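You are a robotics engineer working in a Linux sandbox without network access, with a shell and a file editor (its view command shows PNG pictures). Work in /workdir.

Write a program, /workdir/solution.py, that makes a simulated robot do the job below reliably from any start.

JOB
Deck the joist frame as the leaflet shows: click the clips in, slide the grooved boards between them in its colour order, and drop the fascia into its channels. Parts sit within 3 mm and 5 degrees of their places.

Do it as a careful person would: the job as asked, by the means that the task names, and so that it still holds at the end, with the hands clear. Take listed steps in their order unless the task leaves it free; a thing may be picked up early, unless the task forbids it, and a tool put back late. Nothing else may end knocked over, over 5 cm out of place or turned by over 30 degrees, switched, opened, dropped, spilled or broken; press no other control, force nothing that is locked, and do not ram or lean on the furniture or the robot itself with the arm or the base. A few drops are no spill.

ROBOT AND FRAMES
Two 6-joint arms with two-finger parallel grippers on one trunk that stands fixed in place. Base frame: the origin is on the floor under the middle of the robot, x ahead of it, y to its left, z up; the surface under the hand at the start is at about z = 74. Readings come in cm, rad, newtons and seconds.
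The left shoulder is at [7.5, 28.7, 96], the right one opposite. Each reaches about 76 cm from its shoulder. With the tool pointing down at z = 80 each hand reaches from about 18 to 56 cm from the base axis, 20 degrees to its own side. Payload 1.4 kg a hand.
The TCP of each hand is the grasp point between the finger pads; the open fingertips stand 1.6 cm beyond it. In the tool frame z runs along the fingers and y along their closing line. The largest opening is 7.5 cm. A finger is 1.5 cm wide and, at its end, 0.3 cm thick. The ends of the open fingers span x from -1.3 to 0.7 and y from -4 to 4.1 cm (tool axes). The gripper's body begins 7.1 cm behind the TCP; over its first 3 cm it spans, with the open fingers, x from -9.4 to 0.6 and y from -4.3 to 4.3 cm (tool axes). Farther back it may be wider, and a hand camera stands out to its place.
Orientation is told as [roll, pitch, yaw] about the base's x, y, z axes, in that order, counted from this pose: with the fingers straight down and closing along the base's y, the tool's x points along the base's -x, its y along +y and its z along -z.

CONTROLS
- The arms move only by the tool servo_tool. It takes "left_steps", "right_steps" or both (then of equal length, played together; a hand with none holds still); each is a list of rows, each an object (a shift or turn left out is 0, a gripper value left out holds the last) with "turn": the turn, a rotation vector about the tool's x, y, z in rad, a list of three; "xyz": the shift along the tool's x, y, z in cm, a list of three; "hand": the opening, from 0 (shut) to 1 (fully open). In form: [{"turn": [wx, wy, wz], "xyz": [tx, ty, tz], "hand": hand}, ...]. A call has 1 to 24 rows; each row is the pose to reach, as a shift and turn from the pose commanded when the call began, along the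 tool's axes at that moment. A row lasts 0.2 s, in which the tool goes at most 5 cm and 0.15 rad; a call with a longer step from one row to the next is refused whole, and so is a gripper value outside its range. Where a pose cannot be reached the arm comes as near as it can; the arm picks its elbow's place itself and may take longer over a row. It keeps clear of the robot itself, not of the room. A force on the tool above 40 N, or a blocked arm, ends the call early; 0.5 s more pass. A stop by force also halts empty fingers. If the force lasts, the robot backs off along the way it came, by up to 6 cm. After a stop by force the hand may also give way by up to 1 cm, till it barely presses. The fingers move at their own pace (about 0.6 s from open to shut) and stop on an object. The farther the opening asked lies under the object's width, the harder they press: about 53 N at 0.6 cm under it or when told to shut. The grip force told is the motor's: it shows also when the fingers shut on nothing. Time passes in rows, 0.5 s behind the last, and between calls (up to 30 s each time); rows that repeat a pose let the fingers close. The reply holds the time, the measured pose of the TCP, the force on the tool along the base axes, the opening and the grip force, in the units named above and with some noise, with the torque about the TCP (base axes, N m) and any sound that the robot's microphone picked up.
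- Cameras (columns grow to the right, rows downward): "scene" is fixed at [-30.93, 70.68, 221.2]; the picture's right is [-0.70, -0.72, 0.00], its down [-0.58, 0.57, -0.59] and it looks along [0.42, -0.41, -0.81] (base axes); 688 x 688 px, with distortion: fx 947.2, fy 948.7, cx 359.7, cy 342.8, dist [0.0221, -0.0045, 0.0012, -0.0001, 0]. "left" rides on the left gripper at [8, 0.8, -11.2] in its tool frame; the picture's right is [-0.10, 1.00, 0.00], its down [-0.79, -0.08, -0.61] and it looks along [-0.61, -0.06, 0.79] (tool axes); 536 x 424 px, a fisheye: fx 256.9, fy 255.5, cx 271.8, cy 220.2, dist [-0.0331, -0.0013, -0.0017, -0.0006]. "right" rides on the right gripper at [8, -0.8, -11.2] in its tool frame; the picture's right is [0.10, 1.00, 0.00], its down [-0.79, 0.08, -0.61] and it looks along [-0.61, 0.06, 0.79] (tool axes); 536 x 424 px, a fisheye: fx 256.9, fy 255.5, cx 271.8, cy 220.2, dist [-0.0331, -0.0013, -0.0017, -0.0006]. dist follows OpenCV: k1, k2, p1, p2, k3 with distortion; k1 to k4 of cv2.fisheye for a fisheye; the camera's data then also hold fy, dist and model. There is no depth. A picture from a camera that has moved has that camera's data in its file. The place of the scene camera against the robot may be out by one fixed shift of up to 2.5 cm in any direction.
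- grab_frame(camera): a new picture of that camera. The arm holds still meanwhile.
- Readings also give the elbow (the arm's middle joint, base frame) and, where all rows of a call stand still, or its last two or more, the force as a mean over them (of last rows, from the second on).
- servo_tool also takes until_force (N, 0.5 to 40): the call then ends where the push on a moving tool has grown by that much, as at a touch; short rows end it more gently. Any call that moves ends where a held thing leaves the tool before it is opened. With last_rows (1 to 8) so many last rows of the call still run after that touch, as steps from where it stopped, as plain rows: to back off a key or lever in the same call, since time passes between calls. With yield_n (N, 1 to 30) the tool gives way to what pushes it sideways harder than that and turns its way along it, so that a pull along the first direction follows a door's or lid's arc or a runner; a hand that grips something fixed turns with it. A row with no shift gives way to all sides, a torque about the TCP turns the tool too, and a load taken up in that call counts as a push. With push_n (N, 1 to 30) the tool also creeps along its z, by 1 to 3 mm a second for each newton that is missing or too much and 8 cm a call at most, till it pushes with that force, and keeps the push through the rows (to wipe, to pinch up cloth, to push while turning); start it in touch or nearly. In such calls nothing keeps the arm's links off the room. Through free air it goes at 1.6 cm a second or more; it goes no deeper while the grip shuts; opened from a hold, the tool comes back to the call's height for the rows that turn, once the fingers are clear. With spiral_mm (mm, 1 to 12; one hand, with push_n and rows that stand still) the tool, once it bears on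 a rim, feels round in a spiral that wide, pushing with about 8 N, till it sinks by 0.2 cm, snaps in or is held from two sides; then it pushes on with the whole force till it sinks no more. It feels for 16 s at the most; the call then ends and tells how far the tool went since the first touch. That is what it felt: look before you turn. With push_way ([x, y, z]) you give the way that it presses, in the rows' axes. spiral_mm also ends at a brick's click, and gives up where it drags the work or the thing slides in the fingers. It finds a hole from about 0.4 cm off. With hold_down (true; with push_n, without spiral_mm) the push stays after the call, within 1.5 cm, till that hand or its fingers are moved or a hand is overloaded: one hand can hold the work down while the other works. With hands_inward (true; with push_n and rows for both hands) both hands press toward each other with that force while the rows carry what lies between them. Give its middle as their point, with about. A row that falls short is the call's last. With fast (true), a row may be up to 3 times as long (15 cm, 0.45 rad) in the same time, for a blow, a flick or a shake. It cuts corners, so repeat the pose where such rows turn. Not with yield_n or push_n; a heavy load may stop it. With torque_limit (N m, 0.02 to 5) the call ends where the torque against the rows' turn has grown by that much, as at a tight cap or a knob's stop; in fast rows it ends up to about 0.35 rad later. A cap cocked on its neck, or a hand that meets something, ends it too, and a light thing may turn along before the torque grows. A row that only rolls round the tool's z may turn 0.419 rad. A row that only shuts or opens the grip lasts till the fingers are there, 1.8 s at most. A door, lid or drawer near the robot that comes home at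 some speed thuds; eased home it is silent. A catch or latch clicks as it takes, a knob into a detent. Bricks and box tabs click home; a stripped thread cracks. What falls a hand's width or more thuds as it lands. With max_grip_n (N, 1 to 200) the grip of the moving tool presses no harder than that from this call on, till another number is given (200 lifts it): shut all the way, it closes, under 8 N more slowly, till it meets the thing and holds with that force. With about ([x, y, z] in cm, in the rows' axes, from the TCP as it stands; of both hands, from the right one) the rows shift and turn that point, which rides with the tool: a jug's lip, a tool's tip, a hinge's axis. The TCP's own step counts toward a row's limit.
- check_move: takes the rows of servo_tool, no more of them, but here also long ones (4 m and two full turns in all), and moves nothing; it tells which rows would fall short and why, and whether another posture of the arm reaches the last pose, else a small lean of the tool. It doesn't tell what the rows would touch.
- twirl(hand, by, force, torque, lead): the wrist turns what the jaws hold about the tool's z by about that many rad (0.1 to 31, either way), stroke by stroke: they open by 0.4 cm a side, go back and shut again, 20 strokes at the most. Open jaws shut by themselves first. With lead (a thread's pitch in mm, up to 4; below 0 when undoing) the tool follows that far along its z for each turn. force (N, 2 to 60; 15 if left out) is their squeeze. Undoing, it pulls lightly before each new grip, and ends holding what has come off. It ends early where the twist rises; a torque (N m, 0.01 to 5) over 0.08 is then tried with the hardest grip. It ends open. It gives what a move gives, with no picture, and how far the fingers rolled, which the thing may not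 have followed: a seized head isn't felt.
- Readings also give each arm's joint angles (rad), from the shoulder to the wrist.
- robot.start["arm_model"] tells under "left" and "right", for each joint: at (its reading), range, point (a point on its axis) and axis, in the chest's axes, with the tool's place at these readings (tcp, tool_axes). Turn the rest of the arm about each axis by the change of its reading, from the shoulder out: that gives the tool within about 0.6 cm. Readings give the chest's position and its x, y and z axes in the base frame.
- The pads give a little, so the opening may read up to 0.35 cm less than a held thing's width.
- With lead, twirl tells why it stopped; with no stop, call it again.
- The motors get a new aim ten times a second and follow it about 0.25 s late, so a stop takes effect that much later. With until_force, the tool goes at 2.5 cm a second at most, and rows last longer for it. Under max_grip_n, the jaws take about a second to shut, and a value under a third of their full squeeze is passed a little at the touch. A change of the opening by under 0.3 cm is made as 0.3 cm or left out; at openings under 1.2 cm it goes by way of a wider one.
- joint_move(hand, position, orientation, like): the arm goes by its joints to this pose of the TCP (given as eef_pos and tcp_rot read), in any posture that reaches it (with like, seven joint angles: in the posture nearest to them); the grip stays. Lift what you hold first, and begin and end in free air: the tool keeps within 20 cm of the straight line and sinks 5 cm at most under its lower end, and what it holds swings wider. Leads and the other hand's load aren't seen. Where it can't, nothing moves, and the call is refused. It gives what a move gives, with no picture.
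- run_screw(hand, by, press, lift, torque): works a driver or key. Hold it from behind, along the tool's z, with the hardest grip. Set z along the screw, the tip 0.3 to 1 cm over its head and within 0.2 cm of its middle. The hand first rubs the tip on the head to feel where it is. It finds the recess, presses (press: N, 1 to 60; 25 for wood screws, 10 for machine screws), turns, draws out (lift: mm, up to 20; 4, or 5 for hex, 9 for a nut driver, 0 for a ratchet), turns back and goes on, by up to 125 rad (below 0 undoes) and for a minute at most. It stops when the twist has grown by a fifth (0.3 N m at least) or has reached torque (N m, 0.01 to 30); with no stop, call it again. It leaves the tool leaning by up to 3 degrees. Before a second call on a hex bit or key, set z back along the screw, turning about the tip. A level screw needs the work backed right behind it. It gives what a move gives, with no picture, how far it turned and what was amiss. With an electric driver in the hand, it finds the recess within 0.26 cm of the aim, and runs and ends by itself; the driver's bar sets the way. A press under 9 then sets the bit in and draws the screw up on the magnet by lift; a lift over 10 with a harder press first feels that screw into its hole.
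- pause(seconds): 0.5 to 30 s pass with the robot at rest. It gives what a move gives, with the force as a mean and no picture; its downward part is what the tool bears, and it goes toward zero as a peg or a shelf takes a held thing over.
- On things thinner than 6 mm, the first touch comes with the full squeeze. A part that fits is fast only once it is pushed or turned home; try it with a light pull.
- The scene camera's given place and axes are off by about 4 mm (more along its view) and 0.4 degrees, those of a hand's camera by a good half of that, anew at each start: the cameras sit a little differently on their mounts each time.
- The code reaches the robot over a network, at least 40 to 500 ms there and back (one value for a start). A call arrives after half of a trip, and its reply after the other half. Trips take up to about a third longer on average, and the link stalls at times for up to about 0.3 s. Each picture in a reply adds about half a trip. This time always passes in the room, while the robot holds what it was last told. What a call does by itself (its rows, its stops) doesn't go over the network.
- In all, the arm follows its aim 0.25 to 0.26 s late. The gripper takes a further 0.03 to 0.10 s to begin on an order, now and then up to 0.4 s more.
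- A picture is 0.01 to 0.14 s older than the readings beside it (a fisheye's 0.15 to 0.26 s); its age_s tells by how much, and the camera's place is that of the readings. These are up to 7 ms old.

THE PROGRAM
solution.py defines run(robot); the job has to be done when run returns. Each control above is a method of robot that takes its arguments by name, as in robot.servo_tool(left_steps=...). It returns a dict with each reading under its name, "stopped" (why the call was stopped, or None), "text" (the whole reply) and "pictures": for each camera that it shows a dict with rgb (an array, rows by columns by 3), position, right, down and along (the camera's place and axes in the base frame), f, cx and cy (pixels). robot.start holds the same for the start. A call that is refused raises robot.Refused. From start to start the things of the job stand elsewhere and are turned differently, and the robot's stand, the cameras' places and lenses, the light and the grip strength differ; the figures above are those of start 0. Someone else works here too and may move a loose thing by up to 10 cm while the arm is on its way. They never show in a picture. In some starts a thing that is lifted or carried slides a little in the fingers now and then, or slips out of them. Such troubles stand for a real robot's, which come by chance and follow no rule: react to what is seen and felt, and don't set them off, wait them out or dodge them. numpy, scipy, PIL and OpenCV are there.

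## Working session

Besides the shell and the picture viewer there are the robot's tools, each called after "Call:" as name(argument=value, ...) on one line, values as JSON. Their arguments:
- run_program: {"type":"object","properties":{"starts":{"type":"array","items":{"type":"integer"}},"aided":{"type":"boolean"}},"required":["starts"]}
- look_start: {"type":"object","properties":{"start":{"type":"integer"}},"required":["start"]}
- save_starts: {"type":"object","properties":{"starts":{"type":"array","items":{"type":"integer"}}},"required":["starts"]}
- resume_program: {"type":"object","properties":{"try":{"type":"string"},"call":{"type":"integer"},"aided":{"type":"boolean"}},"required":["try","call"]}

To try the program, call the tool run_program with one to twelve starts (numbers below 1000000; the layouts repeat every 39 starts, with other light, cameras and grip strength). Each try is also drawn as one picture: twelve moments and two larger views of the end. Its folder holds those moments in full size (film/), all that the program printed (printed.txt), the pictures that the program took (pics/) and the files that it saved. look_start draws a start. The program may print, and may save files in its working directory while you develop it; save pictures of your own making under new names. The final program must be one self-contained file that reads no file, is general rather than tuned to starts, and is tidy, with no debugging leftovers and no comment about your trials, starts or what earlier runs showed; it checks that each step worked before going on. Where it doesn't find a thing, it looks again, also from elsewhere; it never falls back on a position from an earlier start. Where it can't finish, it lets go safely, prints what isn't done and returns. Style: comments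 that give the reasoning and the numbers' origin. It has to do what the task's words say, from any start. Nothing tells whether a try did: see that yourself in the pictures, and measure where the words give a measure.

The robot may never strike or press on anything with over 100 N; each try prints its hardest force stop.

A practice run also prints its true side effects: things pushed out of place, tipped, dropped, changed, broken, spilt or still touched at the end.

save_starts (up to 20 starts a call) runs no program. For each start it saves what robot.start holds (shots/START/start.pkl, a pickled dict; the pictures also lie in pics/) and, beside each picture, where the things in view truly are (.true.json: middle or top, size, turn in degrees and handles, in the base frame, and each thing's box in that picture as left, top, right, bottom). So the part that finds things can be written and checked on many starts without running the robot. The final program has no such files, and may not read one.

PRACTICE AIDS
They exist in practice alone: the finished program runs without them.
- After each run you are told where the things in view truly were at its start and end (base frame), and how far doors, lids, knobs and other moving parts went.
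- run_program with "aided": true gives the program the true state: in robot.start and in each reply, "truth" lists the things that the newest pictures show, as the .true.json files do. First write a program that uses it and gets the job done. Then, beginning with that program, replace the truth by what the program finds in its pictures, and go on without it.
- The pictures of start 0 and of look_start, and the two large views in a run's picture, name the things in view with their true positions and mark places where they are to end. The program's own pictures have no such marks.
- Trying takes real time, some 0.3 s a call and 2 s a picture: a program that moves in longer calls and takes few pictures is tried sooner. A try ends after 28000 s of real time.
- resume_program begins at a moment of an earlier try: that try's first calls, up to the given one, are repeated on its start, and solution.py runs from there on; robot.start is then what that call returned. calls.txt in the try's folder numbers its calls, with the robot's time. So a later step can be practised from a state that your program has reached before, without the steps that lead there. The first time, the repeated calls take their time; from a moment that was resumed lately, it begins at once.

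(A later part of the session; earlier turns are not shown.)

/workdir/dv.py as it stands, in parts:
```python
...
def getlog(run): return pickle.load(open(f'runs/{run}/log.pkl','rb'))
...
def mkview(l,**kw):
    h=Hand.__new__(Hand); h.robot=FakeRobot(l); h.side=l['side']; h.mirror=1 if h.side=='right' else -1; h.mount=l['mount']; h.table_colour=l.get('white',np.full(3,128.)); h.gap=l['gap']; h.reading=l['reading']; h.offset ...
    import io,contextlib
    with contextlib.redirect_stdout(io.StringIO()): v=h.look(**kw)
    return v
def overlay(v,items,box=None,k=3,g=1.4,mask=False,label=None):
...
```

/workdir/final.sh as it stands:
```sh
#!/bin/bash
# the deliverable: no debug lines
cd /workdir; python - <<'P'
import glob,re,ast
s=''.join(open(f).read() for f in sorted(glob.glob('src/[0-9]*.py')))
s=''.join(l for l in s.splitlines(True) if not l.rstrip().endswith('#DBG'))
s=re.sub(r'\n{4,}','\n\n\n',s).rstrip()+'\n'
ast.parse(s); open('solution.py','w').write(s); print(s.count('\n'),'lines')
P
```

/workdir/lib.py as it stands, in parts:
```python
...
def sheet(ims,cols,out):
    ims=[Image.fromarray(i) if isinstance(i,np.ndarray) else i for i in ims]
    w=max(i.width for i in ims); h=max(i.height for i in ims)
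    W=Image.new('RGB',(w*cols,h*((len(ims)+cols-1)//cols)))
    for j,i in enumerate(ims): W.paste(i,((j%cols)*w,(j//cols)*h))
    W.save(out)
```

```bash
cd /workdir && grep -n "HOP\|Setback\|clip holder [01]" runs/051_start217/trace.txt | awk -F: '{print $2,$3}' | cut -c1-70 | sed -n 22,60p; grep -A40 "slipped" runs/051_start217/trace.txt | grep "pic " | head -3;  grep "pic " runs/051_start217/trace.txt | tail -1; grep -A60 "slipped" runs/038_start10/trace.txt | grep "pic \|HOP" | head -12; cat dv.py
```

```text
HOP ('seat', (2.5, 1.9)) right 30 (-5.0, 9.6) 
   clip holder 0.96/133 moved [-0.02  0.19  0.07] [ 0.08 -0.07  0.66] 
   clip holder 0.93/126 moved [-0.02 -0.03 -0.02] [ 0.03  0.08 -0.14] 
HOP ('seat', (2.5, -1.9)) right 30 (-5.0, 3.2) 
   clip holder 0.91/141 moved [ 0.    0.29 -0.17] [ 0.85 -0.96  0.48] 
   clip holder 0.91/140 moved [ 0.01  0.08 -0.  ] [-0.17 -0.01  0.08] 
HOP ('seat', (2.5, -5.7)) right 30 (-5.0, -3.2) 
   clip holder 0.91/149 moved [0.22 0.01 0.  ] [ 0.8  -0.99 -0.22] 
   clip holder 0.92/149 moved [-0.01  0.04  0.04] [-0.14  0.01 -0.12] 
Setback  no hand can bring a clip to its slot.
Setback  no hand can bring a clip to its slot.
Setback  no hand can bring a clip to its slot.
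Setback  no hand can bring a clip to its slot.
Setback  no hand can bring a clip to its slot.
Setback  no hand can bring a clip to its slot.
   pic 29 right
   pic 30 right
   pic 31 right
   pic 43 right
HOP ('seat', (-2.5, -1.9)) right 30 (-5.0, -9.6)
   pic 22 right
   pic 23 right
   pic 24 right
   pic 25 right
   pic 26 right
   pic 27 right
HOP ('slot', (-5.0, -9.6)) left 45 (5.0, 3.2)
   pic 28 left
   pic 29 left
   pic 30 left
   pic 112 left
from core import *
from PIL import Image
from lib import sheet
def getlog(run): return pickle.load(open(f'runs/{run}/log.pkl','rb'))
class FakeRobot:
    def __init__(s,l): s.l=l
    def grab_frame(s,camera): return {'pictures':{camera:s.l['picture']}}
def mkview(l,**kw):
    h=Hand.__new__(Hand); h.robot=FakeRobot(l); h.side=l['side']; h.mirror=1 if h.side=='right' else -1; h.mount=l['mount']; h.table_colour=l.get('white',np.full(3,128.)); h.gap=l['gap']; h.reading=l['reading']; h.offset=np.zeros(3); h.twist=np.eye(3); h.reply={'time_s':0}; h.given_mount=inv(l['reading'])@camera_pose(l['picture'])
    import io,contextlib
    with contextlib.redirect_stdout(io.StringIO()): v=h.look(**kw)
    return v
def overlay(v,items,box=None,k=3,g=1.4,mask=False,label=None):
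    im=(255*(v.rgb/255.)**(1/g)).astype(np.uint8)
    if mask: im[v.free==0]=(im[v.free==0]*.6+np.array([0,0,100])*.4).astype(np.uint8)
    im=cv2.resize(im,None,fx=k,fy=k,interpolation=cv2.INTER_CUBIC)
    for shape,T in items:
        px,n,seen=shape.outline(v,T)
        for (u,w),s in zip(px,seen):
            if abs(u)<2000 and abs(w)<2000: cv2.circle(im,(int((u+.5)*k),int((w+.5)*k)),1,(0,255,255) if s else (255,0,0),-1)
    if box is not None: im=im[int(box[1]*k):int(box[3]*k),int(box[0]*k):int(box[2]*k)]
    im=np.ascontiguousarray(im[::-1,::-1])
    if label is not None: cv2.putText(im,str(label),(5,20),0,.6,(0,0,255),2)
    return im
```

```bash
cd /workdir && python - <<'E'
from dv import *
ims=[]
for run,idx in (('051_start217',(29,30,34,43)),('038_start10',(28,31))):
    L=getlog(run)
    for i in idx:
        v=mkview(L[i]); ims.append(overlay(v,[],(20,0,516,424),1.0,label=f'{run[4:]} {i}'))
sheet(ims,3,'v/a.png')
L=getlog('051_start217')
for t in L[-1]['truth']: 
    if 'clip' in t['name']: print(t['name'],t['centre'],t['yaw'],t.get('tilt'))
E
```

```text
black deck clip [48.2, 3.2, 79.6] -91.0 0
black deck clip [48.2, 9.6, 79.6] -91.0 0
black deck clip [48.2, -3.2, 79.6] -91.0 0
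black deck clip [48.2, -9.6, 79.6] -90.0 0
black deck clip [46.9, -25.9, 77.2] -86.0 32
black deck clip [38.2, 9.6, 79.6] -90.0 0
black deck clip [38.2, 3.2, 79.6] -90.0 0
black deck clip [38.1, -3.2, 81.3] -90.0 1
clip holder [45.5, -31.7, 75.0] -86.0 0
```

View /workdir/v/a.png

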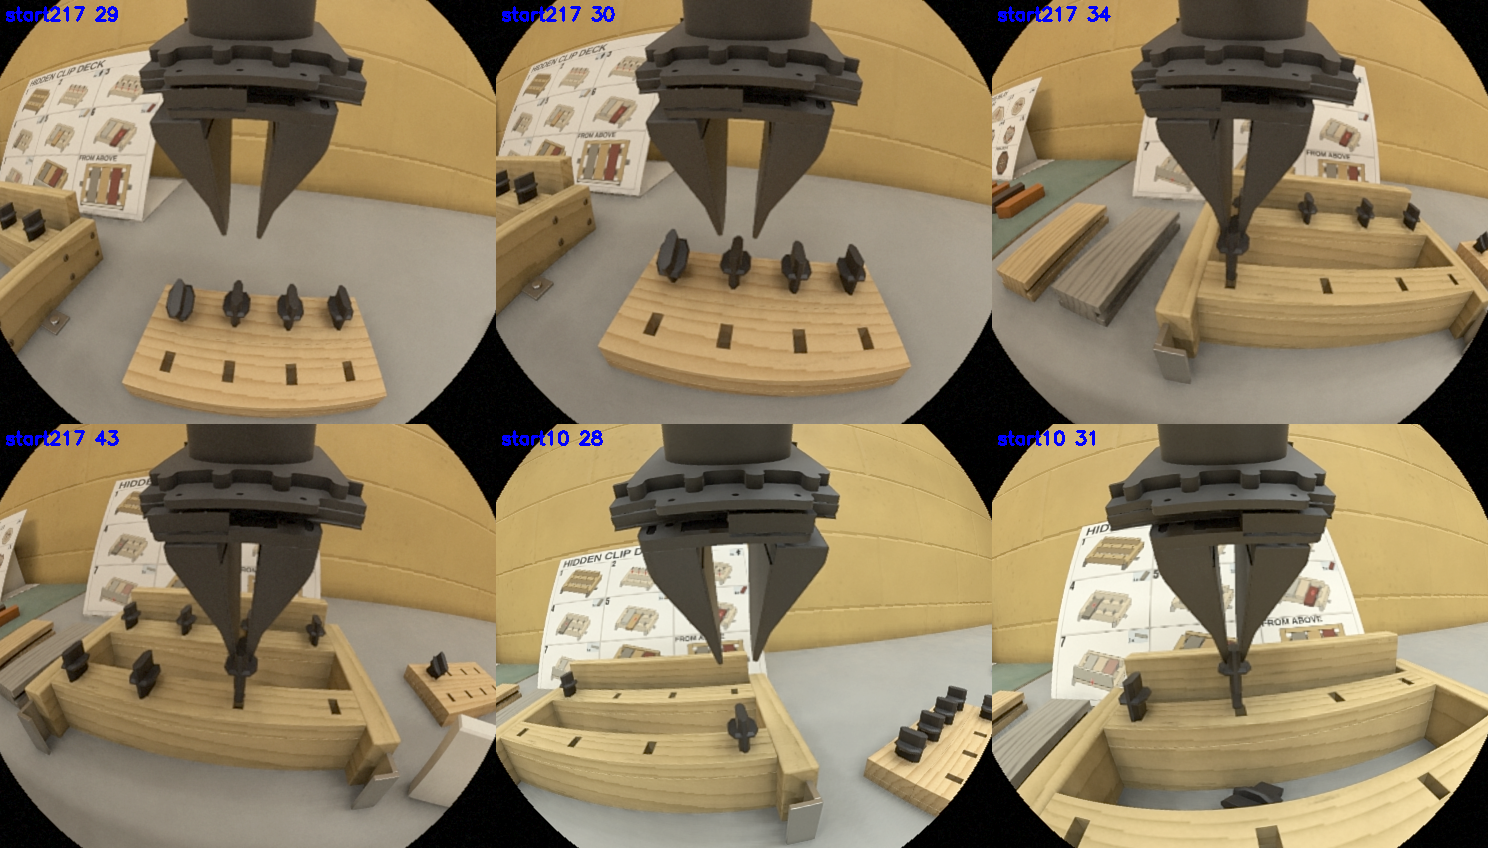

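Call:
run_program(starts=[226,236,237,238,239,240,241,242,243,244,245,246], aided=true)

```text
start 226: the program ran to its end; ended at 876 s after 470 calls; force stops 0; side effects: none; picture: runs/053_start226/film.png
truly, at the start (base frame, cm): grey grooved board middle [48.4, 31.8, 75.2], turned -101.0 degrees; beige grooved board middle [49.3, 42.2, 75.2], turned -96.0 degrees; red grooved board middle [28.5, 37.9, 75.2], turned 17.0 degrees; white fascia board middle [26.3, -8.3, 77.7], turned -60.0 degrees; black deck clip middle [48.1, -12.5, 76.6], turned -105.0 degrees; black deck clip middle [47.1, -16.2, 76.6], turned -105.0 degrees; black deck clip middle [46.2, -19.9, 76.6], turned -105.0 degrees; black deck clip middle [45.2, -23.6, 76.6], turned -105.0 degrees; black deck clip middle [52.9, -13.8, 76.6], turned -105.0 degrees; black deck clip middle [52.0, -17.5, 76.6], turned -105.0 degrees; black deck clip middle [51.0, -21.2, 76.6], turned -105.0 degrees; black deck clip middle [50.0, -24.8, 76.6], turned -105.0 degrees; folded blue t-shirt middle [34.7, -55.2, 77.1], turned -89.0 degrees; folded blue t-shirt middle [35.0, -54.8, 75.0], turned -91.0 degrees; deck leaflet middle [68.6, 13.7, 87.3], turned -91.0 degrees; clip holder middle [49.1, -18.7, 75.0], turned -105.0 degrees
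truly, at the end (base frame, cm): grey grooved board middle [43.2, 16.4, 80.2], turned -90.0 degrees; beige grooved board middle [43.3, 10.1, 80.2], turned -90.0 degrees; red grooved board middle [43.2, 3.6, 80.2], turned 90.0 degrees; white fascia board middle [33.8, 10.0, 77.7], turned -90.0 degrees; black deck clip middle [48.2, 19.6, 79.6], turned -90.0 degrees; black deck clip middle [48.2, 0.4, 79.6], turned -90.0 degrees; black deck clip middle [38.2, 19.6, 79.6], turned -90.0 degrees; black deck clip middle [48.2, 13.2, 79.6], turned -91.0 degrees; black deck clip middle [38.2, 13.2, 79.6], turned -90.0 degrees; black deck clip middle [38.2, 6.8, 79.6], turned -90.0 degrees; black deck clip middle [38.2, 0.4, 79.6], turned -90.0 degrees; clip holder middle [48.5, -18.7, 75.0], turned -105.0 degrees; folded blue t-shirt middle [34.7, -55.2, 77.1], turned -89.0 degrees; folded blue t-shirt middle [35.0, -54.8, 75.0], turned -91.0 degrees; orange border piece middle [37.2, 58.9, 75.1], turned -1.0 degrees; deck leaflet middle [68.6, 13.7, 87.3], turned -91.0 degrees
! rim
! rim
! ledge caught [ 3.13 -0.04  0.05]
! ledge caught [ 3.19 -0.01  0.05]
! 724.5 706.5 what the left hand held has slipped out
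! []
 143 pics 923s

start 236: the program ran to its end; ended at 749 s after 387 calls; force stops 0; side effects: none; picture: runs/053_start236/film.png
truly, at the start (base frame, cm): grey grooved board middle [52.5, 23.2, 75.2], turned -91.0 degrees; beige grooved board middle [56.6, 33.4, 75.2], turned -80.0 degrees; red grooved board middle [30.3, 19.3, 75.2], turned -166.0 degrees; white fascia board middle [28.1, -19.4, 77.7], turned -83.0 degrees; black deck clip middle [39.2, -25.2, 76.6], turned -78.0 degrees; black deck clip middle [39.9, -28.9, 76.6], turned -78.0 degrees; black deck clip middle [40.7, -32.7, 76.6], turned -78.0 degrees; black deck clip middle [41.5, -36.4, 76.6], turned -78.0 degrees; black deck clip middle [44.1, -24.2, 76.6], turned -78.0 degrees; black deck clip middle [44.8, -27.9, 76.6], turned -78.0 degrees; black deck clip middle [45.6, -31.7, 76.6], turned -78.0 degrees; black deck clip middle [46.4, -35.4, 76.6], turned -78.0 degrees; clip holder middle [42.8, -30.3, 75.0], turned -78.0 degrees; folded blue t-shirt middle [39.7, -65.2, 77.1], turned -89.0 degrees; folded blue t-shirt middle [40.0, -64.8, 75.0], turned -91.0 degrees
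truly, at the end (base frame, cm): grey grooved board middle [48.3, 6.4, 80.2], turned -90.0 degrees; beige grooved board middle [48.3, 0.0, 80.2], turned -90.0 degrees; red grooved board middle [48.2, -6.4, 80.2], turned -90.0 degrees; white fascia board middle [38.7, 0.1, 77.7], turned -90.0 degrees; black deck clip middle [43.2, -9.6, 79.6], turned -90.0 degrees; black deck clip middle [53.2, -3.2, 79.6], turned -91.0 degrees; black deck clip middle [53.2, 3.2, 79.6], turned -90.0 degrees; black deck clip middle [53.2, 9.6, 79.6], turned -91.0 degrees; black deck clip middle [53.2, -9.6, 79.6], turned -91.0 degrees; black deck clip middle [43.2, 9.6, 79.6], turned -90.0 degrees; black deck clip middle [43.2, 3.2, 79.6], turned -90.0 degrees; black deck clip middle [43.2, -3.2, 79.6], turned -90.0 degrees; clip holder middle [42.1, -30.2, 75.0], turned -78.0 degrees; orange border piece middle [42.2, 48.9, 75.1], turned -1.0 degrees; brown border piece middle [42.2, 55.5, 75.1], turned 1.0 degrees; orange border piece middle [58.2, 48.9, 75.1], turned -1.0 degrees
! rim
! ledge caught [ 3.1   0.03 -0.04]
! push again 0.32578364205310173
! 574.6 565.7 the red board is not where it was
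! []
 117 pics 801s

start 237: the program ran to its end; ended at 721 s after 345 calls; force stops 0; side effects: none; picture: runs/053_start237/film.png
truly, at the start (base frame, cm): grey grooved board middle [47.0, 27.7, 75.2], turned -82.0 degrees; beige grooved board middle [51.9, 38.5, 75.2], turned -93.0 degrees; red grooved board middle [25.1, 28.2, 75.2], turned -22.0 degrees; white fascia board middle [23.6, -23.0, 77.7], turned -80.0 degrees; black deck clip middle [33.1, -13.5, 76.6], turned -86.0 degrees; black deck clip middle [33.3, -17.2, 76.6], turned -86.0 degrees; black deck clip middle [33.6, -21.0, 76.6], turned -86.0 degrees; black deck clip middle [33.9, -24.8, 76.6], turned -86.0 degrees; black deck clip middle [38.1, -13.1, 76.6], turned -86.0 degrees; black deck clip middle [38.3, -16.9, 76.6], turned -86.0 degrees; black deck clip middle [38.6, -20.7, 76.6], turned -86.0 degrees; black deck clip middle [38.9, -24.5, 76.6], turned -86.0 degrees; clip holder middle [36.0, -19.0, 75.0], turned -86.0 degrees; folded blue t-shirt middle [34.7, -60.2, 77.1], turned -89.0 degrees; folded blue t-shirt middle [35.0, -59.8, 75.0], turned -91.0 degrees; deck leaflet middle [67.2, -4.3, 87.3], turned -89.0 degrees
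truly, at the end (base frame, cm): grey grooved board middle [43.3, 11.4, 80.2], turned -90.0 degrees; beige grooved board middle [43.2, 5.0, 80.2], turned -90.0 degrees; red grooved board middle [43.2, -1.4, 80.2], turned 90.0 degrees; white fascia board middle [33.8, 4.9, 77.7], turned 90.0 degrees; black deck clip middle [48.2, 14.6, 79.6], turned -90.0 degrees; black deck clip middle [38.2, -4.6, 79.6], turned -90.0 degrees; black deck clip middle [48.2, 8.2, 79.6], turned -90.0 degrees; black deck clip middle [38.2, 8.2, 79.6], turned -90.0 degrees; black deck clip middle [48.2, -4.6, 79.6], turned -90.0 degrees; black deck clip middle [38.2, 14.6, 79.6], turned -90.0 degrees; black deck clip middle [38.2, 1.8, 79.6], turned -90.0 degrees; clip holder middle [35.8, -18.9, 75.0], turned -86.0 degrees; orange border piece middle [37.2, 53.9, 75.1], turned -1.0 degrees; folded blue t-shirt middle [34.7, -60.2, 77.1], turned -89.0 degrees; folded blue t-shirt middle [35.0, -59.8, 75.0], turned -91.0 degrees; brown border piece middle [37.2, 60.5, 75.1], turned 1.0 degrees
! rim
! push again 0.17881440804448623
! []
 101 pics 743s

start 238: the program ran to its end; ended at 939 s after 476 calls; force stops 0; side effects: none; picture: runs/053_start238/film.png
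truly, at the start (base frame, cm): grey grooved board middle [55.1, 32.5, 75.2], turned -78.0 degrees; beige grooved board middle [64.8, 42.8, 75.2], turned -98.0 degrees; red grooved board middle [35.0, 32.5, 75.2], turned -1.0 degrees; white fascia board middle [27.4, -7.6, 77.7], turned -90.0 degrees; black deck clip middle [49.4, -16.4, 76.6], turned -79.0 degrees; black deck clip middle [50.1, -20.1, 76.6], turned -79.0 degrees; black deck clip middle [50.8, -23.9, 76.6], turned -79.0 degrees; black deck clip middle [51.6, -27.6, 76.6], turned -79.0 degrees; black deck clip middle [54.3, -15.4, 76.6], turned -79.0 degrees; black deck clip middle [55.0, -19.2, 76.6], turned -79.0 degrees; black deck clip middle [55.7, -22.9, 76.6], turned -79.0 degrees; black deck clip middle [56.5, -26.6, 76.6], turned -79.0 degrees; folded blue t-shirt middle [44.8, -55.2, 77.1], turned -89.0 degrees; folded blue t-shirt middle [45.1, -54.8, 75.0], turned -91.0 degrees; clip holder middle [52.9, -21.5, 75.0], turned -79.0 degrees
truly, at the end (base frame, cm): grey grooved board middle [53.2, 16.4, 80.2], turned -90.0 degrees; beige grooved board middle [53.2, 10.0, 80.2], turned -90.0 degrees; red grooved board middle [53.2, 3.6, 80.2], turned -90.0 degrees; white fascia board middle [43.8, 10.1, 77.7], turned -90.0 degrees; black deck clip middle [58.2, 19.6, 79.6], turned -88.0 degrees; black deck clip middle [58.2, 13.2, 79.6], turned -89.0 degrees; black deck clip middle [58.2, 6.8, 79.6], turned -92.0 degrees; black deck clip middle [58.2, 0.4, 79.6], turned -91.0 degrees; black deck clip middle [48.2, 19.6, 79.6], turned -89.0 degrees; black deck clip middle [48.2, 13.2, 79.6], turned -91.0 degrees; black deck clip middle [48.2, 6.8, 79.6], turned -91.0 degrees; black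 deck clip middle [48.2, 0.4, 79.6], turned -90.0 degrees; clip holder middle [52.1, -21.8, 75.0], turned -79.0 degrees; folded blue t-shirt middle [44.8, -55.2, 77.1], turned -89.0 degrees; folded blue t-shirt middle [45.1, -54.8, 75.0], turned -91.0 degrees; orange border piece middle [47.2, 58.9, 75.1], turned -1.0 degrees
! rim
! rim
! rim
! 540.1 532.5 the grey board is not where it was
! tamp fascia [ 0.75 -0.04]
! []
 143 pics 933s

start 239: the program ran to its end; ended at 810 s after 422 calls; force stops 0; side effects: none; picture: runs/053_start239/film.png
truly, at the start (base frame, cm): grey grooved board middle [46.1, 33.2, 75.2], turned -94.0 degrees; beige grooved board middle [55.3, 44.5, 75.2], turned -87.0 degrees; red grooved board middle [26.1, 31.7, 75.2], turned -4.0 degrees; white fascia board middle [25.0, -5.4, 77.7], turned -88.0 degrees; black deck clip middle [42.3, -11.8, 76.6], turned -130.0 degrees; black deck clip middle [39.9, -14.8, 76.6], turned -130.0 degrees; black deck clip middle [37.4, -17.7, 76.6], turned -130.0 degrees; black deck clip middle [35.0, -20.6, 76.6], turned -130.0 degrees; black deck clip middle [46.1, -15.0, 76.6], turned -130.0 degrees; black deck clip middle [43.7, -18.0, 76.6], turned -130.0 degrees; black deck clip middle [41.3, -20.9, 76.6], turned -130.0 degrees; black deck clip middle [38.9, -23.8, 76.6], turned -130.0 degrees; folded blue t-shirt middle [34.8, -55.2, 77.1], turned -89.0 degrees; folded blue t-shirt middle [35.1, -54.8, 75.0], turned -91.0 degrees; clip holder middle [40.6, -17.8, 75.0], turned -130.0 degrees
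truly, at the end (base frame, cm): grey grooved board middle [43.2, 16.4, 80.2], turned -90.0 degrees; beige grooved board middle [43.3, 10.1, 80.2], turned -90.0 degrees; red grooved board middle [43.2, 3.6, 80.2], turned -90.0 degrees; white fascia board middle [33.7, 10.0, 77.7], turned -90.0 degrees; black deck clip middle [48.2, 19.6, 79.6], turned -90.0 degrees; black deck clip middle [48.2, 13.2, 79.6], turned -90.0 degrees; black deck clip middle [48.2, 0.4, 79.6], turned -89.0 degrees; black deck clip middle [38.2, 19.6, 79.6], turned -90.0 degrees; black deck clip middle [38.2, 13.2, 79.6], turned -90.0 degrees; black deck clip middle [38.2, 6.8, 79.6], turned -89.0 degrees; black deck clip middle [38.2, 0.4, 79.6], turned -90.0 degrees; clip holder middle [40.0, -17.5, 75.0], turned -127.0 degrees; folded blue t-shirt middle [34.8, -55.2, 77.1], turned -89.0 degrees; folded blue t-shirt middle [35.1, -54.8, 75.0], turned -91.0 degrees; orange border piece middle [37.2, 58.9, 75.1], turned -1.0 degrees
! rim
! back out beige board [-6.14 -0.82 -0.81]
! guide in 5.119568415759462 0.22919490012586685
! tamp fascia [0.04 0.58]
! []
 127 pics 864s

start 240: the program ran to its end; ended at 647 s after 336 calls; force stops 0; side effects: none; picture: runs/053_start240/film.png
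truly, at the start (base frame, cm): grey grooved board middle [45.6, 21.7, 75.2], turned -78.0 degrees; beige grooved board middle [56.5, 31.6, 75.2], turned -92.0 degrees; red grooved board middle [26.8, 21.3, 75.2], turned -25.0 degrees; white fascia board middle [28.1, -26.2, 77.7], turned -101.0 degrees; black deck clip middle [43.1, -25.7, 76.6], turned -76.0 degrees; black deck clip middle [44.1, -29.3, 76.6], turned -76.0 degrees; black deck clip middle [45.0, -33.0, 76.6], turned -76.0 degrees; black deck clip middle [45.9, -36.7, 76.6], turned -76.0 degrees; black deck clip middle [47.9, -24.4, 76.6], turned -76.0 degrees; black deck clip middle [48.9, -28.1, 76.6], turned -76.0 degrees; black deck clip middle [49.8, -31.8, 76.6], turned -76.0 degrees; black deck clip middle [50.8, -35.5, 76.6], turned -76.0 degrees; clip holder middle [46.9, -30.6, 75.0], turned -76.0 degrees; folded blue t-shirt middle [34.7, -65.2, 77.1], turned -89.0 degrees; folded blue t-shirt middle [35.0, -64.8, 75.0], turned -91.0 degrees
truly, at the end (base frame, cm): grey grooved board middle [43.2, 6.4, 80.2], turned -90.0 degrees; beige grooved board middle [43.2, 0.0, 80.2], turned -90.0 degrees; red grooved board middle [43.2, -6.4, 80.2], turned -90.0 degrees; white fascia board middle [33.7, 0.0, 77.7], turned -90.0 degrees; black deck clip middle [48.2, 3.2, 79.6], turned -90.0 degrees; black deck clip middle [48.2, 9.6, 79.6], turned -91.0 degrees; black deck clip middle [48.2, -3.2, 79.6], turned -90.0 degrees; black deck clip middle [48.2, -9.6, 79.6], turned -90.0 degrees; black deck clip middle [38.2, 9.6, 79.6], turned -90.0 degrees; black deck clip middle [38.2, 3.2, 79.6], turned -90.0 degrees; black deck clip middle [38.2, -3.2, 79.6], turned -90.0 degrees; black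 deck clip middle [38.2, -9.6, 79.6], turned -90.0 degrees; clip holder middle [46.3, -30.7, 75.0], turned -75.0 degrees; orange border piece middle [37.2, 48.9, 75.1], turned -1.0 degrees; brown border piece middle [37.2, 55.5, 75.1], turned 1.0 degrees; orange border piece middle [53.2, 48.9, 75.1], turned -1.0 degrees
! []
 102 pics 671s

start 241: the program ran to its end; ended at 1240 s after 631 calls; force stops 0; side effects: none; picture: runs/053_start241/film.png
truly, at the start (base frame, cm): grey grooved board middle [64.2, 30.3, 75.2], turned -96.0 degrees; beige grooved board middle [53.3, 44.6, 75.2], turned 33.0 degrees; red grooved board middle [32.0, 35.9, 75.2], turned 8.0 degrees; white fascia board middle [36.0, -9.5, 77.7], turned -85.0 degrees; black deck clip middle [48.8, -14.7, 76.6], turned -95.0 degrees; black deck clip middle [48.5, -18.5, 76.6], turned -95.0 degrees; black deck clip middle [48.2, -22.3, 76.6], turned -95.0 degrees; black deck clip middle [47.9, -26.1, 76.6], turned -95.0 degrees; black deck clip middle [53.8, -15.1, 76.6], turned -95.0 degrees; black deck clip middle [53.5, -18.9, 76.6], turned -95.0 degrees; black deck clip middle [53.2, -22.7, 76.6], turned -95.0 degrees; black deck clip middle [52.9, -26.5, 76.6], turned -95.0 degrees; folded blue t-shirt middle [44.8, -55.2, 77.1], turned -89.0 degrees; folded blue t-shirt middle [45.1, -54.8, 75.0], turned -91.0 degrees; clip holder middle [50.9, -20.6, 75.0], turned -95.0 degrees
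truly, at the end (base frame, cm): grey grooved board middle [53.2, 16.4, 80.2], turned -90.0 degrees; beige grooved board middle [53.3, 10.0, 80.2], turned 90.0 degrees; red grooved board middle [53.3, 3.6, 80.2], turned -90.0 degrees; white fascia board middle [43.8, 10.0, 77.7], turned -90.0 degrees; black deck clip middle [58.2, 19.6, 79.6], turned -90.0 degrees; black deck clip middle [58.2, 13.2, 79.6], turned -90.0 degrees; black deck clip middle [58.2, 0.4, 79.6], turned -89.0 degrees; black deck clip middle [48.2, 19.6, 79.6], turned -90.0 degrees; black deck clip middle [48.2, 13.2, 79.6], turned -90.0 degrees; black deck clip middle [48.2, 6.8, 79.6], turned -90.0 degrees; black deck clip middle [48.2, 0.4, 79.6], turned -90.0 degrees; black deck clip middle [58.2, 6.8, 79.6], turned -90.0 degrees; clip holder middle [49.5, -20.8, 75.0], turned -95.0 degrees; folded blue t-shirt middle [44.8, -55.2, 77.1], turned -89.0 degrees; folded blue t-shirt middle [45.1, -54.8, 75.0], turned -91.0 degrees; orange border piece middle [47.2, 58.9, 75.1], turned -1.0 degrees
! rim
! rim
! rim
! rim
! rim
! rim
! rim
! 779.9 796.8 what the right hand held has slipped out
! back out beige board [-6.13 -0.18 -0.91]
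! ledge caught [ 3.3 -0.1  0.1]
! []
 193 pics 1177s

start 242: the program ran to its end; ended at 905 s after 444 calls; force stops 0; side effects: none; picture: runs/053_start242/film.png
truly, at the start (base frame, cm): grey grooved board middle [60.9, 27.0, 75.2], turned -79.0 degrees; beige grooved board middle [57.8, 39.8, 75.2], turned -91.0 degrees; red grooved board middle [38.9, 31.4, 75.2], turned 140.0 degrees; white fascia board middle [35.5, -16.6, 77.7], turned -109.0 degrees; black deck clip middle [45.3, -18.3, 76.6], turned -88.0 degrees; black deck clip middle [45.4, -22.1, 76.6], turned -88.0 degrees; black deck clip middle [45.5, -25.9, 76.6], turned -88.0 degrees; black deck clip middle [45.6, -29.7, 76.6], turned -88.0 degrees; black deck clip middle [50.3, -18.2, 76.6], turned -88.0 degrees; black deck clip middle [50.4, -22.0, 76.6], turned -88.0 degrees; black deck clip middle [50.5, -25.8, 76.6], turned -88.0 degrees; black deck clip middle [50.6, -29.6, 76.6], turned -88.0 degrees; folded blue t-shirt middle [44.8, -60.2, 77.1], turned -89.0 degrees; folded blue t-shirt middle [45.1, -59.8, 75.0], turned -91.0 degrees; clip holder middle [48.0, -24.0, 75.0], turned -88.0 degrees
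truly, at the end (base frame, cm): grey grooved board middle [53.3, 11.4, 80.2], turned -90.0 degrees; beige grooved board middle [53.3, 5.1, 80.2], turned -90.0 degrees; red grooved board middle [53.3, -1.4, 80.2], turned 90.0 degrees; white fascia board middle [43.7, 5.1, 77.7], turned -90.0 degrees; black deck clip middle [58.2, 14.6, 79.6], turned -90.0 degrees; black deck clip middle [58.2, 8.2, 79.6], turned -89.0 degrees; black deck clip middle [58.2, -4.6, 79.6], turned -90.0 degrees; black deck clip middle [58.2, 1.8, 79.6], turned -91.0 degrees; black deck clip middle [48.2, 14.6, 79.6], turned -89.0 degrees; black deck clip middle [48.2, 8.2, 79.6], turned -90.0 degrees; black deck clip middle [48.2, 1.8, 79.6], turned -90.0 degrees; black deck clip middle [48.2, -4.6, 79.6], turned -90.0 degrees; clip holder middle [47.1, -24.2, 75.0], turned -89.0 degrees; orange border piece middle [47.2, 53.9, 75.1], turned -1.0 degrees; folded blue t-shirt middle [44.8, -60.2, 77.1], turned -89.0 degrees; folded blue t-shirt middle [45.1, -59.8, 75.0], turned -91.0 degrees
! rim
! rim
! []
 134 pics 901s

start 243: the program ran to its end; ended at 921 s after 496 calls; force stops 0; side effects: none; picture: runs/053_start243/film.png
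truly, at the start (base frame, cm): grey grooved board middle [49.5, 36.5, 75.2], turned -71.0 degrees; beige grooved board middle [49.6, 50.0, 75.2], turned -93.0 degrees; red grooved board middle [29.5, 42.3, 75.2], turned -18.0 degrees; white fascia board middle [29.9, -3.2, 77.7], turned -103.0 degrees; black deck clip middle [42.5, -11.9, 76.6], turned -61.0 degrees; black deck clip middle [44.3, -15.3, 76.6], turned -61.0 degrees; black deck clip middle [46.1, -18.6, 76.6], turned -61.0 degrees; black deck clip middle [47.9, -22.0, 76.6], turned -61.0 degrees; black deck clip middle [46.9, -9.5, 76.6], turned -61.0 degrees; black deck clip middle [48.7, -12.9, 76.6], turned -61.0 degrees; black deck clip middle [50.5, -16.2, 76.6], turned -61.0 degrees; black deck clip middle [52.3, -19.6, 76.6], turned -61.0 degrees; folded blue t-shirt middle [39.7, -50.2, 77.1], turned -89.0 degrees; folded blue t-shirt middle [40.0, -49.8, 75.0], turned -91.0 degrees; clip holder middle [47.4, -15.8, 75.0], turned -61.0 degrees
truly, at the end (base frame, cm): grey grooved board middle [48.2, 21.4, 80.2], turned -90.0 degrees; beige grooved board middle [48.2, 15.0, 80.2], turned -90.0 degrees; red grooved board middle [48.3, 8.6, 80.2], turned -90.0 degrees; white fascia board middle [38.8, 15.0, 77.7], turned -90.0 degrees; black deck clip middle [53.2, 24.6, 79.6], turned -90.0 degrees; black deck clip middle [53.2, 18.2, 79.6], turned -90.0 degrees; black deck clip middle [53.2, 11.8, 79.6], turned -92.0 degrees; black deck clip middle [53.2, 5.4, 79.6], turned -91.0 degrees; black deck clip middle [43.2, 24.6, 79.6], turned -91.0 degrees; black deck clip middle [43.2, 18.2, 79.6], turned -90.0 degrees; black deck clip middle [43.2, 11.8, 79.6], turned -90.0 degrees; black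 deck clip middle [43.2, 5.4, 79.6], turned -90.0 degrees; clip holder middle [46.7, -16.1, 75.0], turned -62.0 degrees; folded blue t-shirt middle [39.7, -50.2, 77.1], turned -89.0 degrees; folded blue t-shirt middle [40.0, -49.8, 75.0], turned -91.0 degrees
! rim
! rim
! rim
! ledge caught [ 3.09 -0.08  0.01]
! []
 151 pics 981s

start 244: the program ran to its end; ended at 1076 s after 519 calls; force stops 0; side effects: none; picture: runs/053_start244/film.png
truly, at the start (base frame, cm): grey grooved board middle [63.1, 26.1, 75.2], turned -89.0 degrees; beige grooved board middle [64.3, 37.8, 75.2], turned -87.0 degrees; red grooved board middle [42.9, 31.8, 75.2], turned 172.0 degrees; white fascia board middle [34.9, -22.7, 77.7], turned -86.0 degrees; black deck clip middle [46.3, -18.6, 76.6], turned -71.0 degrees; black deck clip middle [47.6, -22.2, 76.6], turned -71.0 degrees; black deck clip middle [48.8, -25.8, 76.6], turned -71.0 degrees; black deck clip middle [50.0, -29.4, 76.6], turned -71.0 degrees; black deck clip middle [51.0, -17.0, 76.6], turned -71.0 degrees; black deck clip middle [52.3, -20.6, 76.6], turned -71.0 degrees; black deck clip middle [53.5, -24.2, 76.6], turned -71.0 degrees; black deck clip middle [54.8, -27.8, 76.6], turned -71.0 degrees; clip holder middle [50.5, -23.2, 75.0], turned -71.0 degrees
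truly, at the end (base frame, cm): grey grooved board middle [58.2, 11.4, 80.2], turned -90.0 degrees; beige grooved board middle [58.3, 5.0, 80.2], turned -90.0 degrees; red grooved board middle [58.2, -1.4, 80.2], turned 90.0 degrees; white fascia board middle [48.8, 4.9, 77.7], turned -90.0 degrees; black deck clip middle [63.2, 14.6, 79.6], turned -90.0 degrees; black deck clip middle [63.2, 8.2, 79.6], turned -89.0 degrees; black deck clip middle [63.2, -4.6, 79.6], turned -90.0 degrees; black deck clip middle [53.2, 14.6, 79.6], turned -90.0 degrees; black deck clip middle [53.2, 8.2, 79.6], turned -90.0 degrees; black deck clip middle [53.2, 1.8, 79.6], turned -90.0 degrees; black deck clip middle [53.2, -4.6, 79.6], turned -90.0 degrees; black deck clip middle [63.2, 1.8, 79.6], turned -91.0 degrees; clip holder middle [49.7, -23.4, 75.0], turned -71.0 degrees; orange border piece middle [52.2, 53.9, 75.1], turned -1.0 degrees
! rim
! rim
! rim
! rim
! rim
! rim
! rim
! rim
! rim
! []
 160 pics 1012s

start 245: the program ran to its end; ended at 858 s after 452 calls; force stops 0; side effects: none; picture: runs/053_start245/film.png
truly, at the start (base frame, cm): grey grooved board middle [63.3, 19.1, 75.2], turned -89.0 degrees; beige grooved board middle [62.1, 28.2, 75.2], turned -77.0 degrees; red grooved board middle [40.1, 16.9, 75.2], turned 21.0 degrees; white fascia board middle [38.3, -32.1, 77.7], turned -67.0 degrees; black deck clip middle [51.4, -29.6, 76.6], turned -89.0 degrees; black deck clip middle [51.5, -33.4, 76.6], turned -89.0 degrees; black deck clip middle [51.6, -37.2, 76.6], turned -89.0 degrees; black deck clip middle [51.7, -41.0, 76.6], turned -89.0 degrees; black deck clip middle [56.4, -29.5, 76.6], turned -89.0 degrees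; black deck clip middle [56.5, -33.3, 76.6], turned -89.0 degrees; black deck clip middle [56.6, -37.1, 76.6], turned -89.0 degrees; black deck clip middle [56.7, -40.9, 76.6], turned -89.0 degrees; folded blue t-shirt middle [49.7, -70.2, 77.1], turned -89.0 degrees; folded blue t-shirt middle [50.0, -69.8, 75.0], turned -91.0 degrees
truly, at the end (base frame, cm): grey grooved board middle [58.2, 1.4, 80.2], turned -90.0 degrees; beige grooved board middle [58.2, -5.0, 80.2], turned -90.0 degrees; red grooved board middle [58.3, -11.4, 80.2], turned 90.0 degrees; white fascia board middle [48.8, -5.0, 77.7], turned 90.0 degrees; black deck clip middle [63.2, 4.6, 79.6], turned -88.0 degrees; black deck clip middle [63.2, -1.8, 79.6], turned -91.0 degrees; black deck clip middle [63.2, -14.6, 79.6], turned -91.0 degrees; black deck clip middle [53.2, -14.6, 79.6], turned -91.0 degrees; black deck clip middle [63.2, -8.2, 79.6], turned -90.0 degrees; black deck clip middle [53.2, 4.6, 79.6], turned -90.0 degrees; black deck clip middle [53.2, -1.8, 79.6], turned -91.0 degrees; black deck clip middle [53.2, -8.2, 79.6], turned -90.0 degrees; clip holder middle [53.3, -35.2, 75.0], turned -88.0 degrees; orange border piece middle [52.2, 43.9, 75.1], turned -1.0 degrees; brown border piece middle [52.2, 50.5, 75.1], turned 1.0 degrees
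! back out red board [-6.87 -0.14 -0.58]
! 763.3 775.8 what the right hand held has slipped out
! []
 135 pics 909s

start 246: the program ran to its end; ended at 921 s after 460 calls; force stops 0; side effects: none; picture: runs/053_start246/film.png
truly, at the start (base frame, cm): grey grooved board middle [68.7, 27.1, 75.2], turned -94.0 degrees; beige grooved board middle [59.2, 36.4, 75.2], turned -79.0 degrees; red grooved board middle [34.8, 27.7, 75.2], turned -10.0 degrees; white fascia board middle [40.2, -30.4, 77.7], turned -111.0 degrees; black deck clip middle [50.8, -21.1, 76.6], turned -92.0 degrees; black deck clip middle [50.7, -24.9, 76.6], turned -92.0 degrees; black deck clip middle [50.6, -28.7, 76.6], turned -92.0 degrees; black deck clip middle [50.4, -32.5, 76.6], turned -92.0 degrees; black deck clip middle [55.8, -21.3, 76.6], turned -92.0 degrees; black deck clip middle [55.7, -25.1, 76.6], turned -92.0 degrees; black deck clip middle [55.6, -28.9, 76.6], turned -92.0 degrees; black deck clip middle [55.4, -32.7, 76.6], turned -92.0 degrees; folded blue t-shirt middle [44.8, -60.2, 77.1], turned -89.0 degrees; folded blue t-shirt middle [45.1, -59.8, 75.0], turned -91.0 degrees; clip holder middle [53.1, -26.9, 75.0], turned -92.0 degrees
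truly, at the end (base frame, cm): grey grooved board middle [53.3, 11.4, 80.2], turned -90.0 degrees; beige grooved board middle [53.3, 5.0, 80.2], turned -90.0 degrees; red grooved board middle [53.3, -1.4, 80.2], turned -90.0 degrees; white fascia board middle [43.7, 5.0, 77.7], turned -90.0 degrees; black deck clip middle [48.2, -4.6, 79.6], turned -90.0 degrees; black deck clip middle [48.2, 1.9, 79.6], turned -90.0 degrees; black deck clip middle [48.2, 8.2, 79.6], turned -90.0 degrees; black deck clip middle [58.2, 14.6, 79.6], turned -90.0 degrees; black deck clip middle [58.2, 8.2, 79.6], turned -90.0 degrees; black deck clip middle [58.2, 1.8, 79.6], turned -91.0 degrees; black deck clip middle [58.2, -4.6, 79.6], turned -90.0 degrees; black deck clip middle [48.2, 14.6, 79.6], turned -90.0 degrees; clip holder middle [52.3, -26.9, 75.0], turned -92.0 degrees; orange border piece middle [47.2, 53.9, 75.1], turned -1.0 degrees; folded blue t-shirt middle [44.8, -60.2, 77.1], turned -89.0 degrees; folded blue t-shirt middle [45.1, -59.8, 75.0], turned -91.0 degrees
! rim
! back out beige board [-6.11 -0.27 -0.72]
! back out beige board [-5.72  0.06 -0.13]
! []
 136 pics 963s
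```

```bash
cd /workdir && cp -r src src_053 && ./final.sh && grep -n "DBG\|pickle\|LOG\|show(" solution.py | head
```

```text
2301 lines
```

Call:
run_program(starts=[900,901])

```text
start 900: the program ran to its end; ended at 643 s after 338 calls; force stops 0; side effects: none; picture: runs/054_start900/film.png
truly, at the start (base frame, cm): grey grooved board middle [47.0, 27.7, 75.2], turned -82.0 degrees; beige grooved board middle [51.9, 38.5, 75.2], turned -93.0 degrees; red grooved board middle [25.1, 28.2, 75.2], turned -22.0 degrees; white fascia board middle [23.6, -23.0, 77.7], turned -80.0 degrees; black deck clip middle [33.1, -13.5, 76.6], turned -86.0 degrees; black deck clip middle [33.3, -17.2, 76.6], turned -86.0 degrees; black deck clip middle [33.6, -21.0, 76.6], turned -86.0 degrees; black deck clip middle [33.9, -24.8, 76.6], turned -86.0 degrees; black deck clip middle [38.1, -13.1, 76.6], turned -86.0 degrees; black deck clip middle [38.3, -16.9, 76.6], turned -86.0 degrees; black deck clip middle [38.6, -20.7, 76.6], turned -86.0 degrees; black deck clip middle [38.9, -24.5, 76.6], turned -86.0 degrees; clip holder middle [36.0, -19.0, 75.0], turned -86.0 degrees; deck leaflet middle [67.2, -4.3, 87.3], turned -89.0 degrees
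truly, at the end (base frame, cm): grey grooved board middle [43.2, 11.4, 80.2], turned -90.0 degrees; beige grooved board middle [43.2, 5.0, 80.2], turned -90.0 degrees; red grooved board middle [43.3, -1.4, 80.2], turned 90.0 degrees; white fascia board middle [33.7, 5.0, 77.7], turned 90.0 degrees; black deck clip middle [48.2, 14.6, 79.6], turned -89.0 degrees; black deck clip middle [38.2, 8.2, 79.6], turned -90.0 degrees; black deck clip middle [48.2, 8.2, 79.6], turned -90.0 degrees; black deck clip middle [38.2, 1.8, 79.6], turned -90.0 degrees; black deck clip middle [48.2, 1.8, 79.6], turned -90.0 degrees; black deck clip middle [48.2, -4.6, 79.6], turned -91.0 degrees; black deck clip middle [38.2, 14.6, 79.6], turned -90.0 degrees; black deck clip middle [38.2, -4.6, 79.6], turned -90.0 degrees; clip holder middle [35.8, -19.0, 75.0], turned -86.0 degrees; orange border piece middle [37.2, 53.9, 75.1], turned -1.0 degrees; folded blue t-shirt middle [34.7, -60.2, 77.1], turned -89.0 degrees; folded blue t-shirt middle [35.0, -59.8, 75.0], turned -91.0 degrees
The deck is done.

start 901: the program ran to its end; ended at 974 s after 447 calls; force stops 0; side effects: none; picture: runs/054_start901/film.png
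truly, at the start (base frame, cm): grey grooved board middle [55.1, 32.5, 75.2], turned -78.0 degrees; beige grooved board middle [64.8, 42.7, 75.2], turned -98.0 degrees; red grooved board middle [35.0, 32.4, 75.2], turned -1.0 degrees; white fascia board middle [27.4, -7.6, 77.7], turned -90.0 degrees; black deck clip middle [49.3, -16.4, 76.6], turned -79.0 degrees; black deck clip middle [50.1, -20.2, 76.6], turned -79.0 degrees; black deck clip middle [50.8, -23.9, 76.6], turned -79.0 degrees; black deck clip middle [51.6, -27.6, 76.6], turned -79.0 degrees; black deck clip middle [54.2, -15.5, 76.6], turned -79.0 degrees; black deck clip middle [55.0, -19.2, 76.6], turned -79.0 degrees; black deck clip middle [55.7, -22.9, 76.6], turned -79.0 degrees; black deck clip middle [56.5, -26.6, 76.6], turned -79.0 degrees; folded blue t-shirt middle [44.7, -55.2, 77.1], turned -89.0 degrees; folded blue t-shirt middle [45.0, -54.8, 75.0], turned -91.0 degrees; clip holder middle [52.9, -21.5, 75.0], turned -79.0 degrees
truly, at the end (base frame, cm): grey grooved board middle [53.3, 16.4, 80.2], turned -90.0 degrees; beige grooved board middle [53.3, 10.0, 80.2], turned -90.0 degrees; red grooved board middle [53.3, 3.6, 80.2], turned -90.0 degrees; white fascia board middle [43.8, 10.0, 77.7], turned -90.0 degrees; black deck clip middle [58.2, 19.6, 79.6], turned -89.0 degrees; black deck clip middle [58.2, 13.2, 79.6], turned -90.0 degrees; black deck clip middle [58.2, 0.4, 79.6], turned -90.0 degrees; black deck clip middle [48.2, 19.6, 79.6], turned -90.0 degrees; black deck clip middle [48.2, 13.2, 79.6], turned -91.0 degrees; black deck clip middle [48.2, 6.8, 79.6], turned -90.0 degrees; black deck clip middle [48.2, 0.4, 79.6], turned -90.0 degrees; clip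 holder middle [51.9, -21.5, 75.0], turned -79.0 degrees; folded blue t-shirt middle [44.7, -55.2, 77.1], turned -89.0 degrees; folded blue t-shirt middle [45.0, -54.8, 75.0], turned -91.0 degrees
The deck is done.
```

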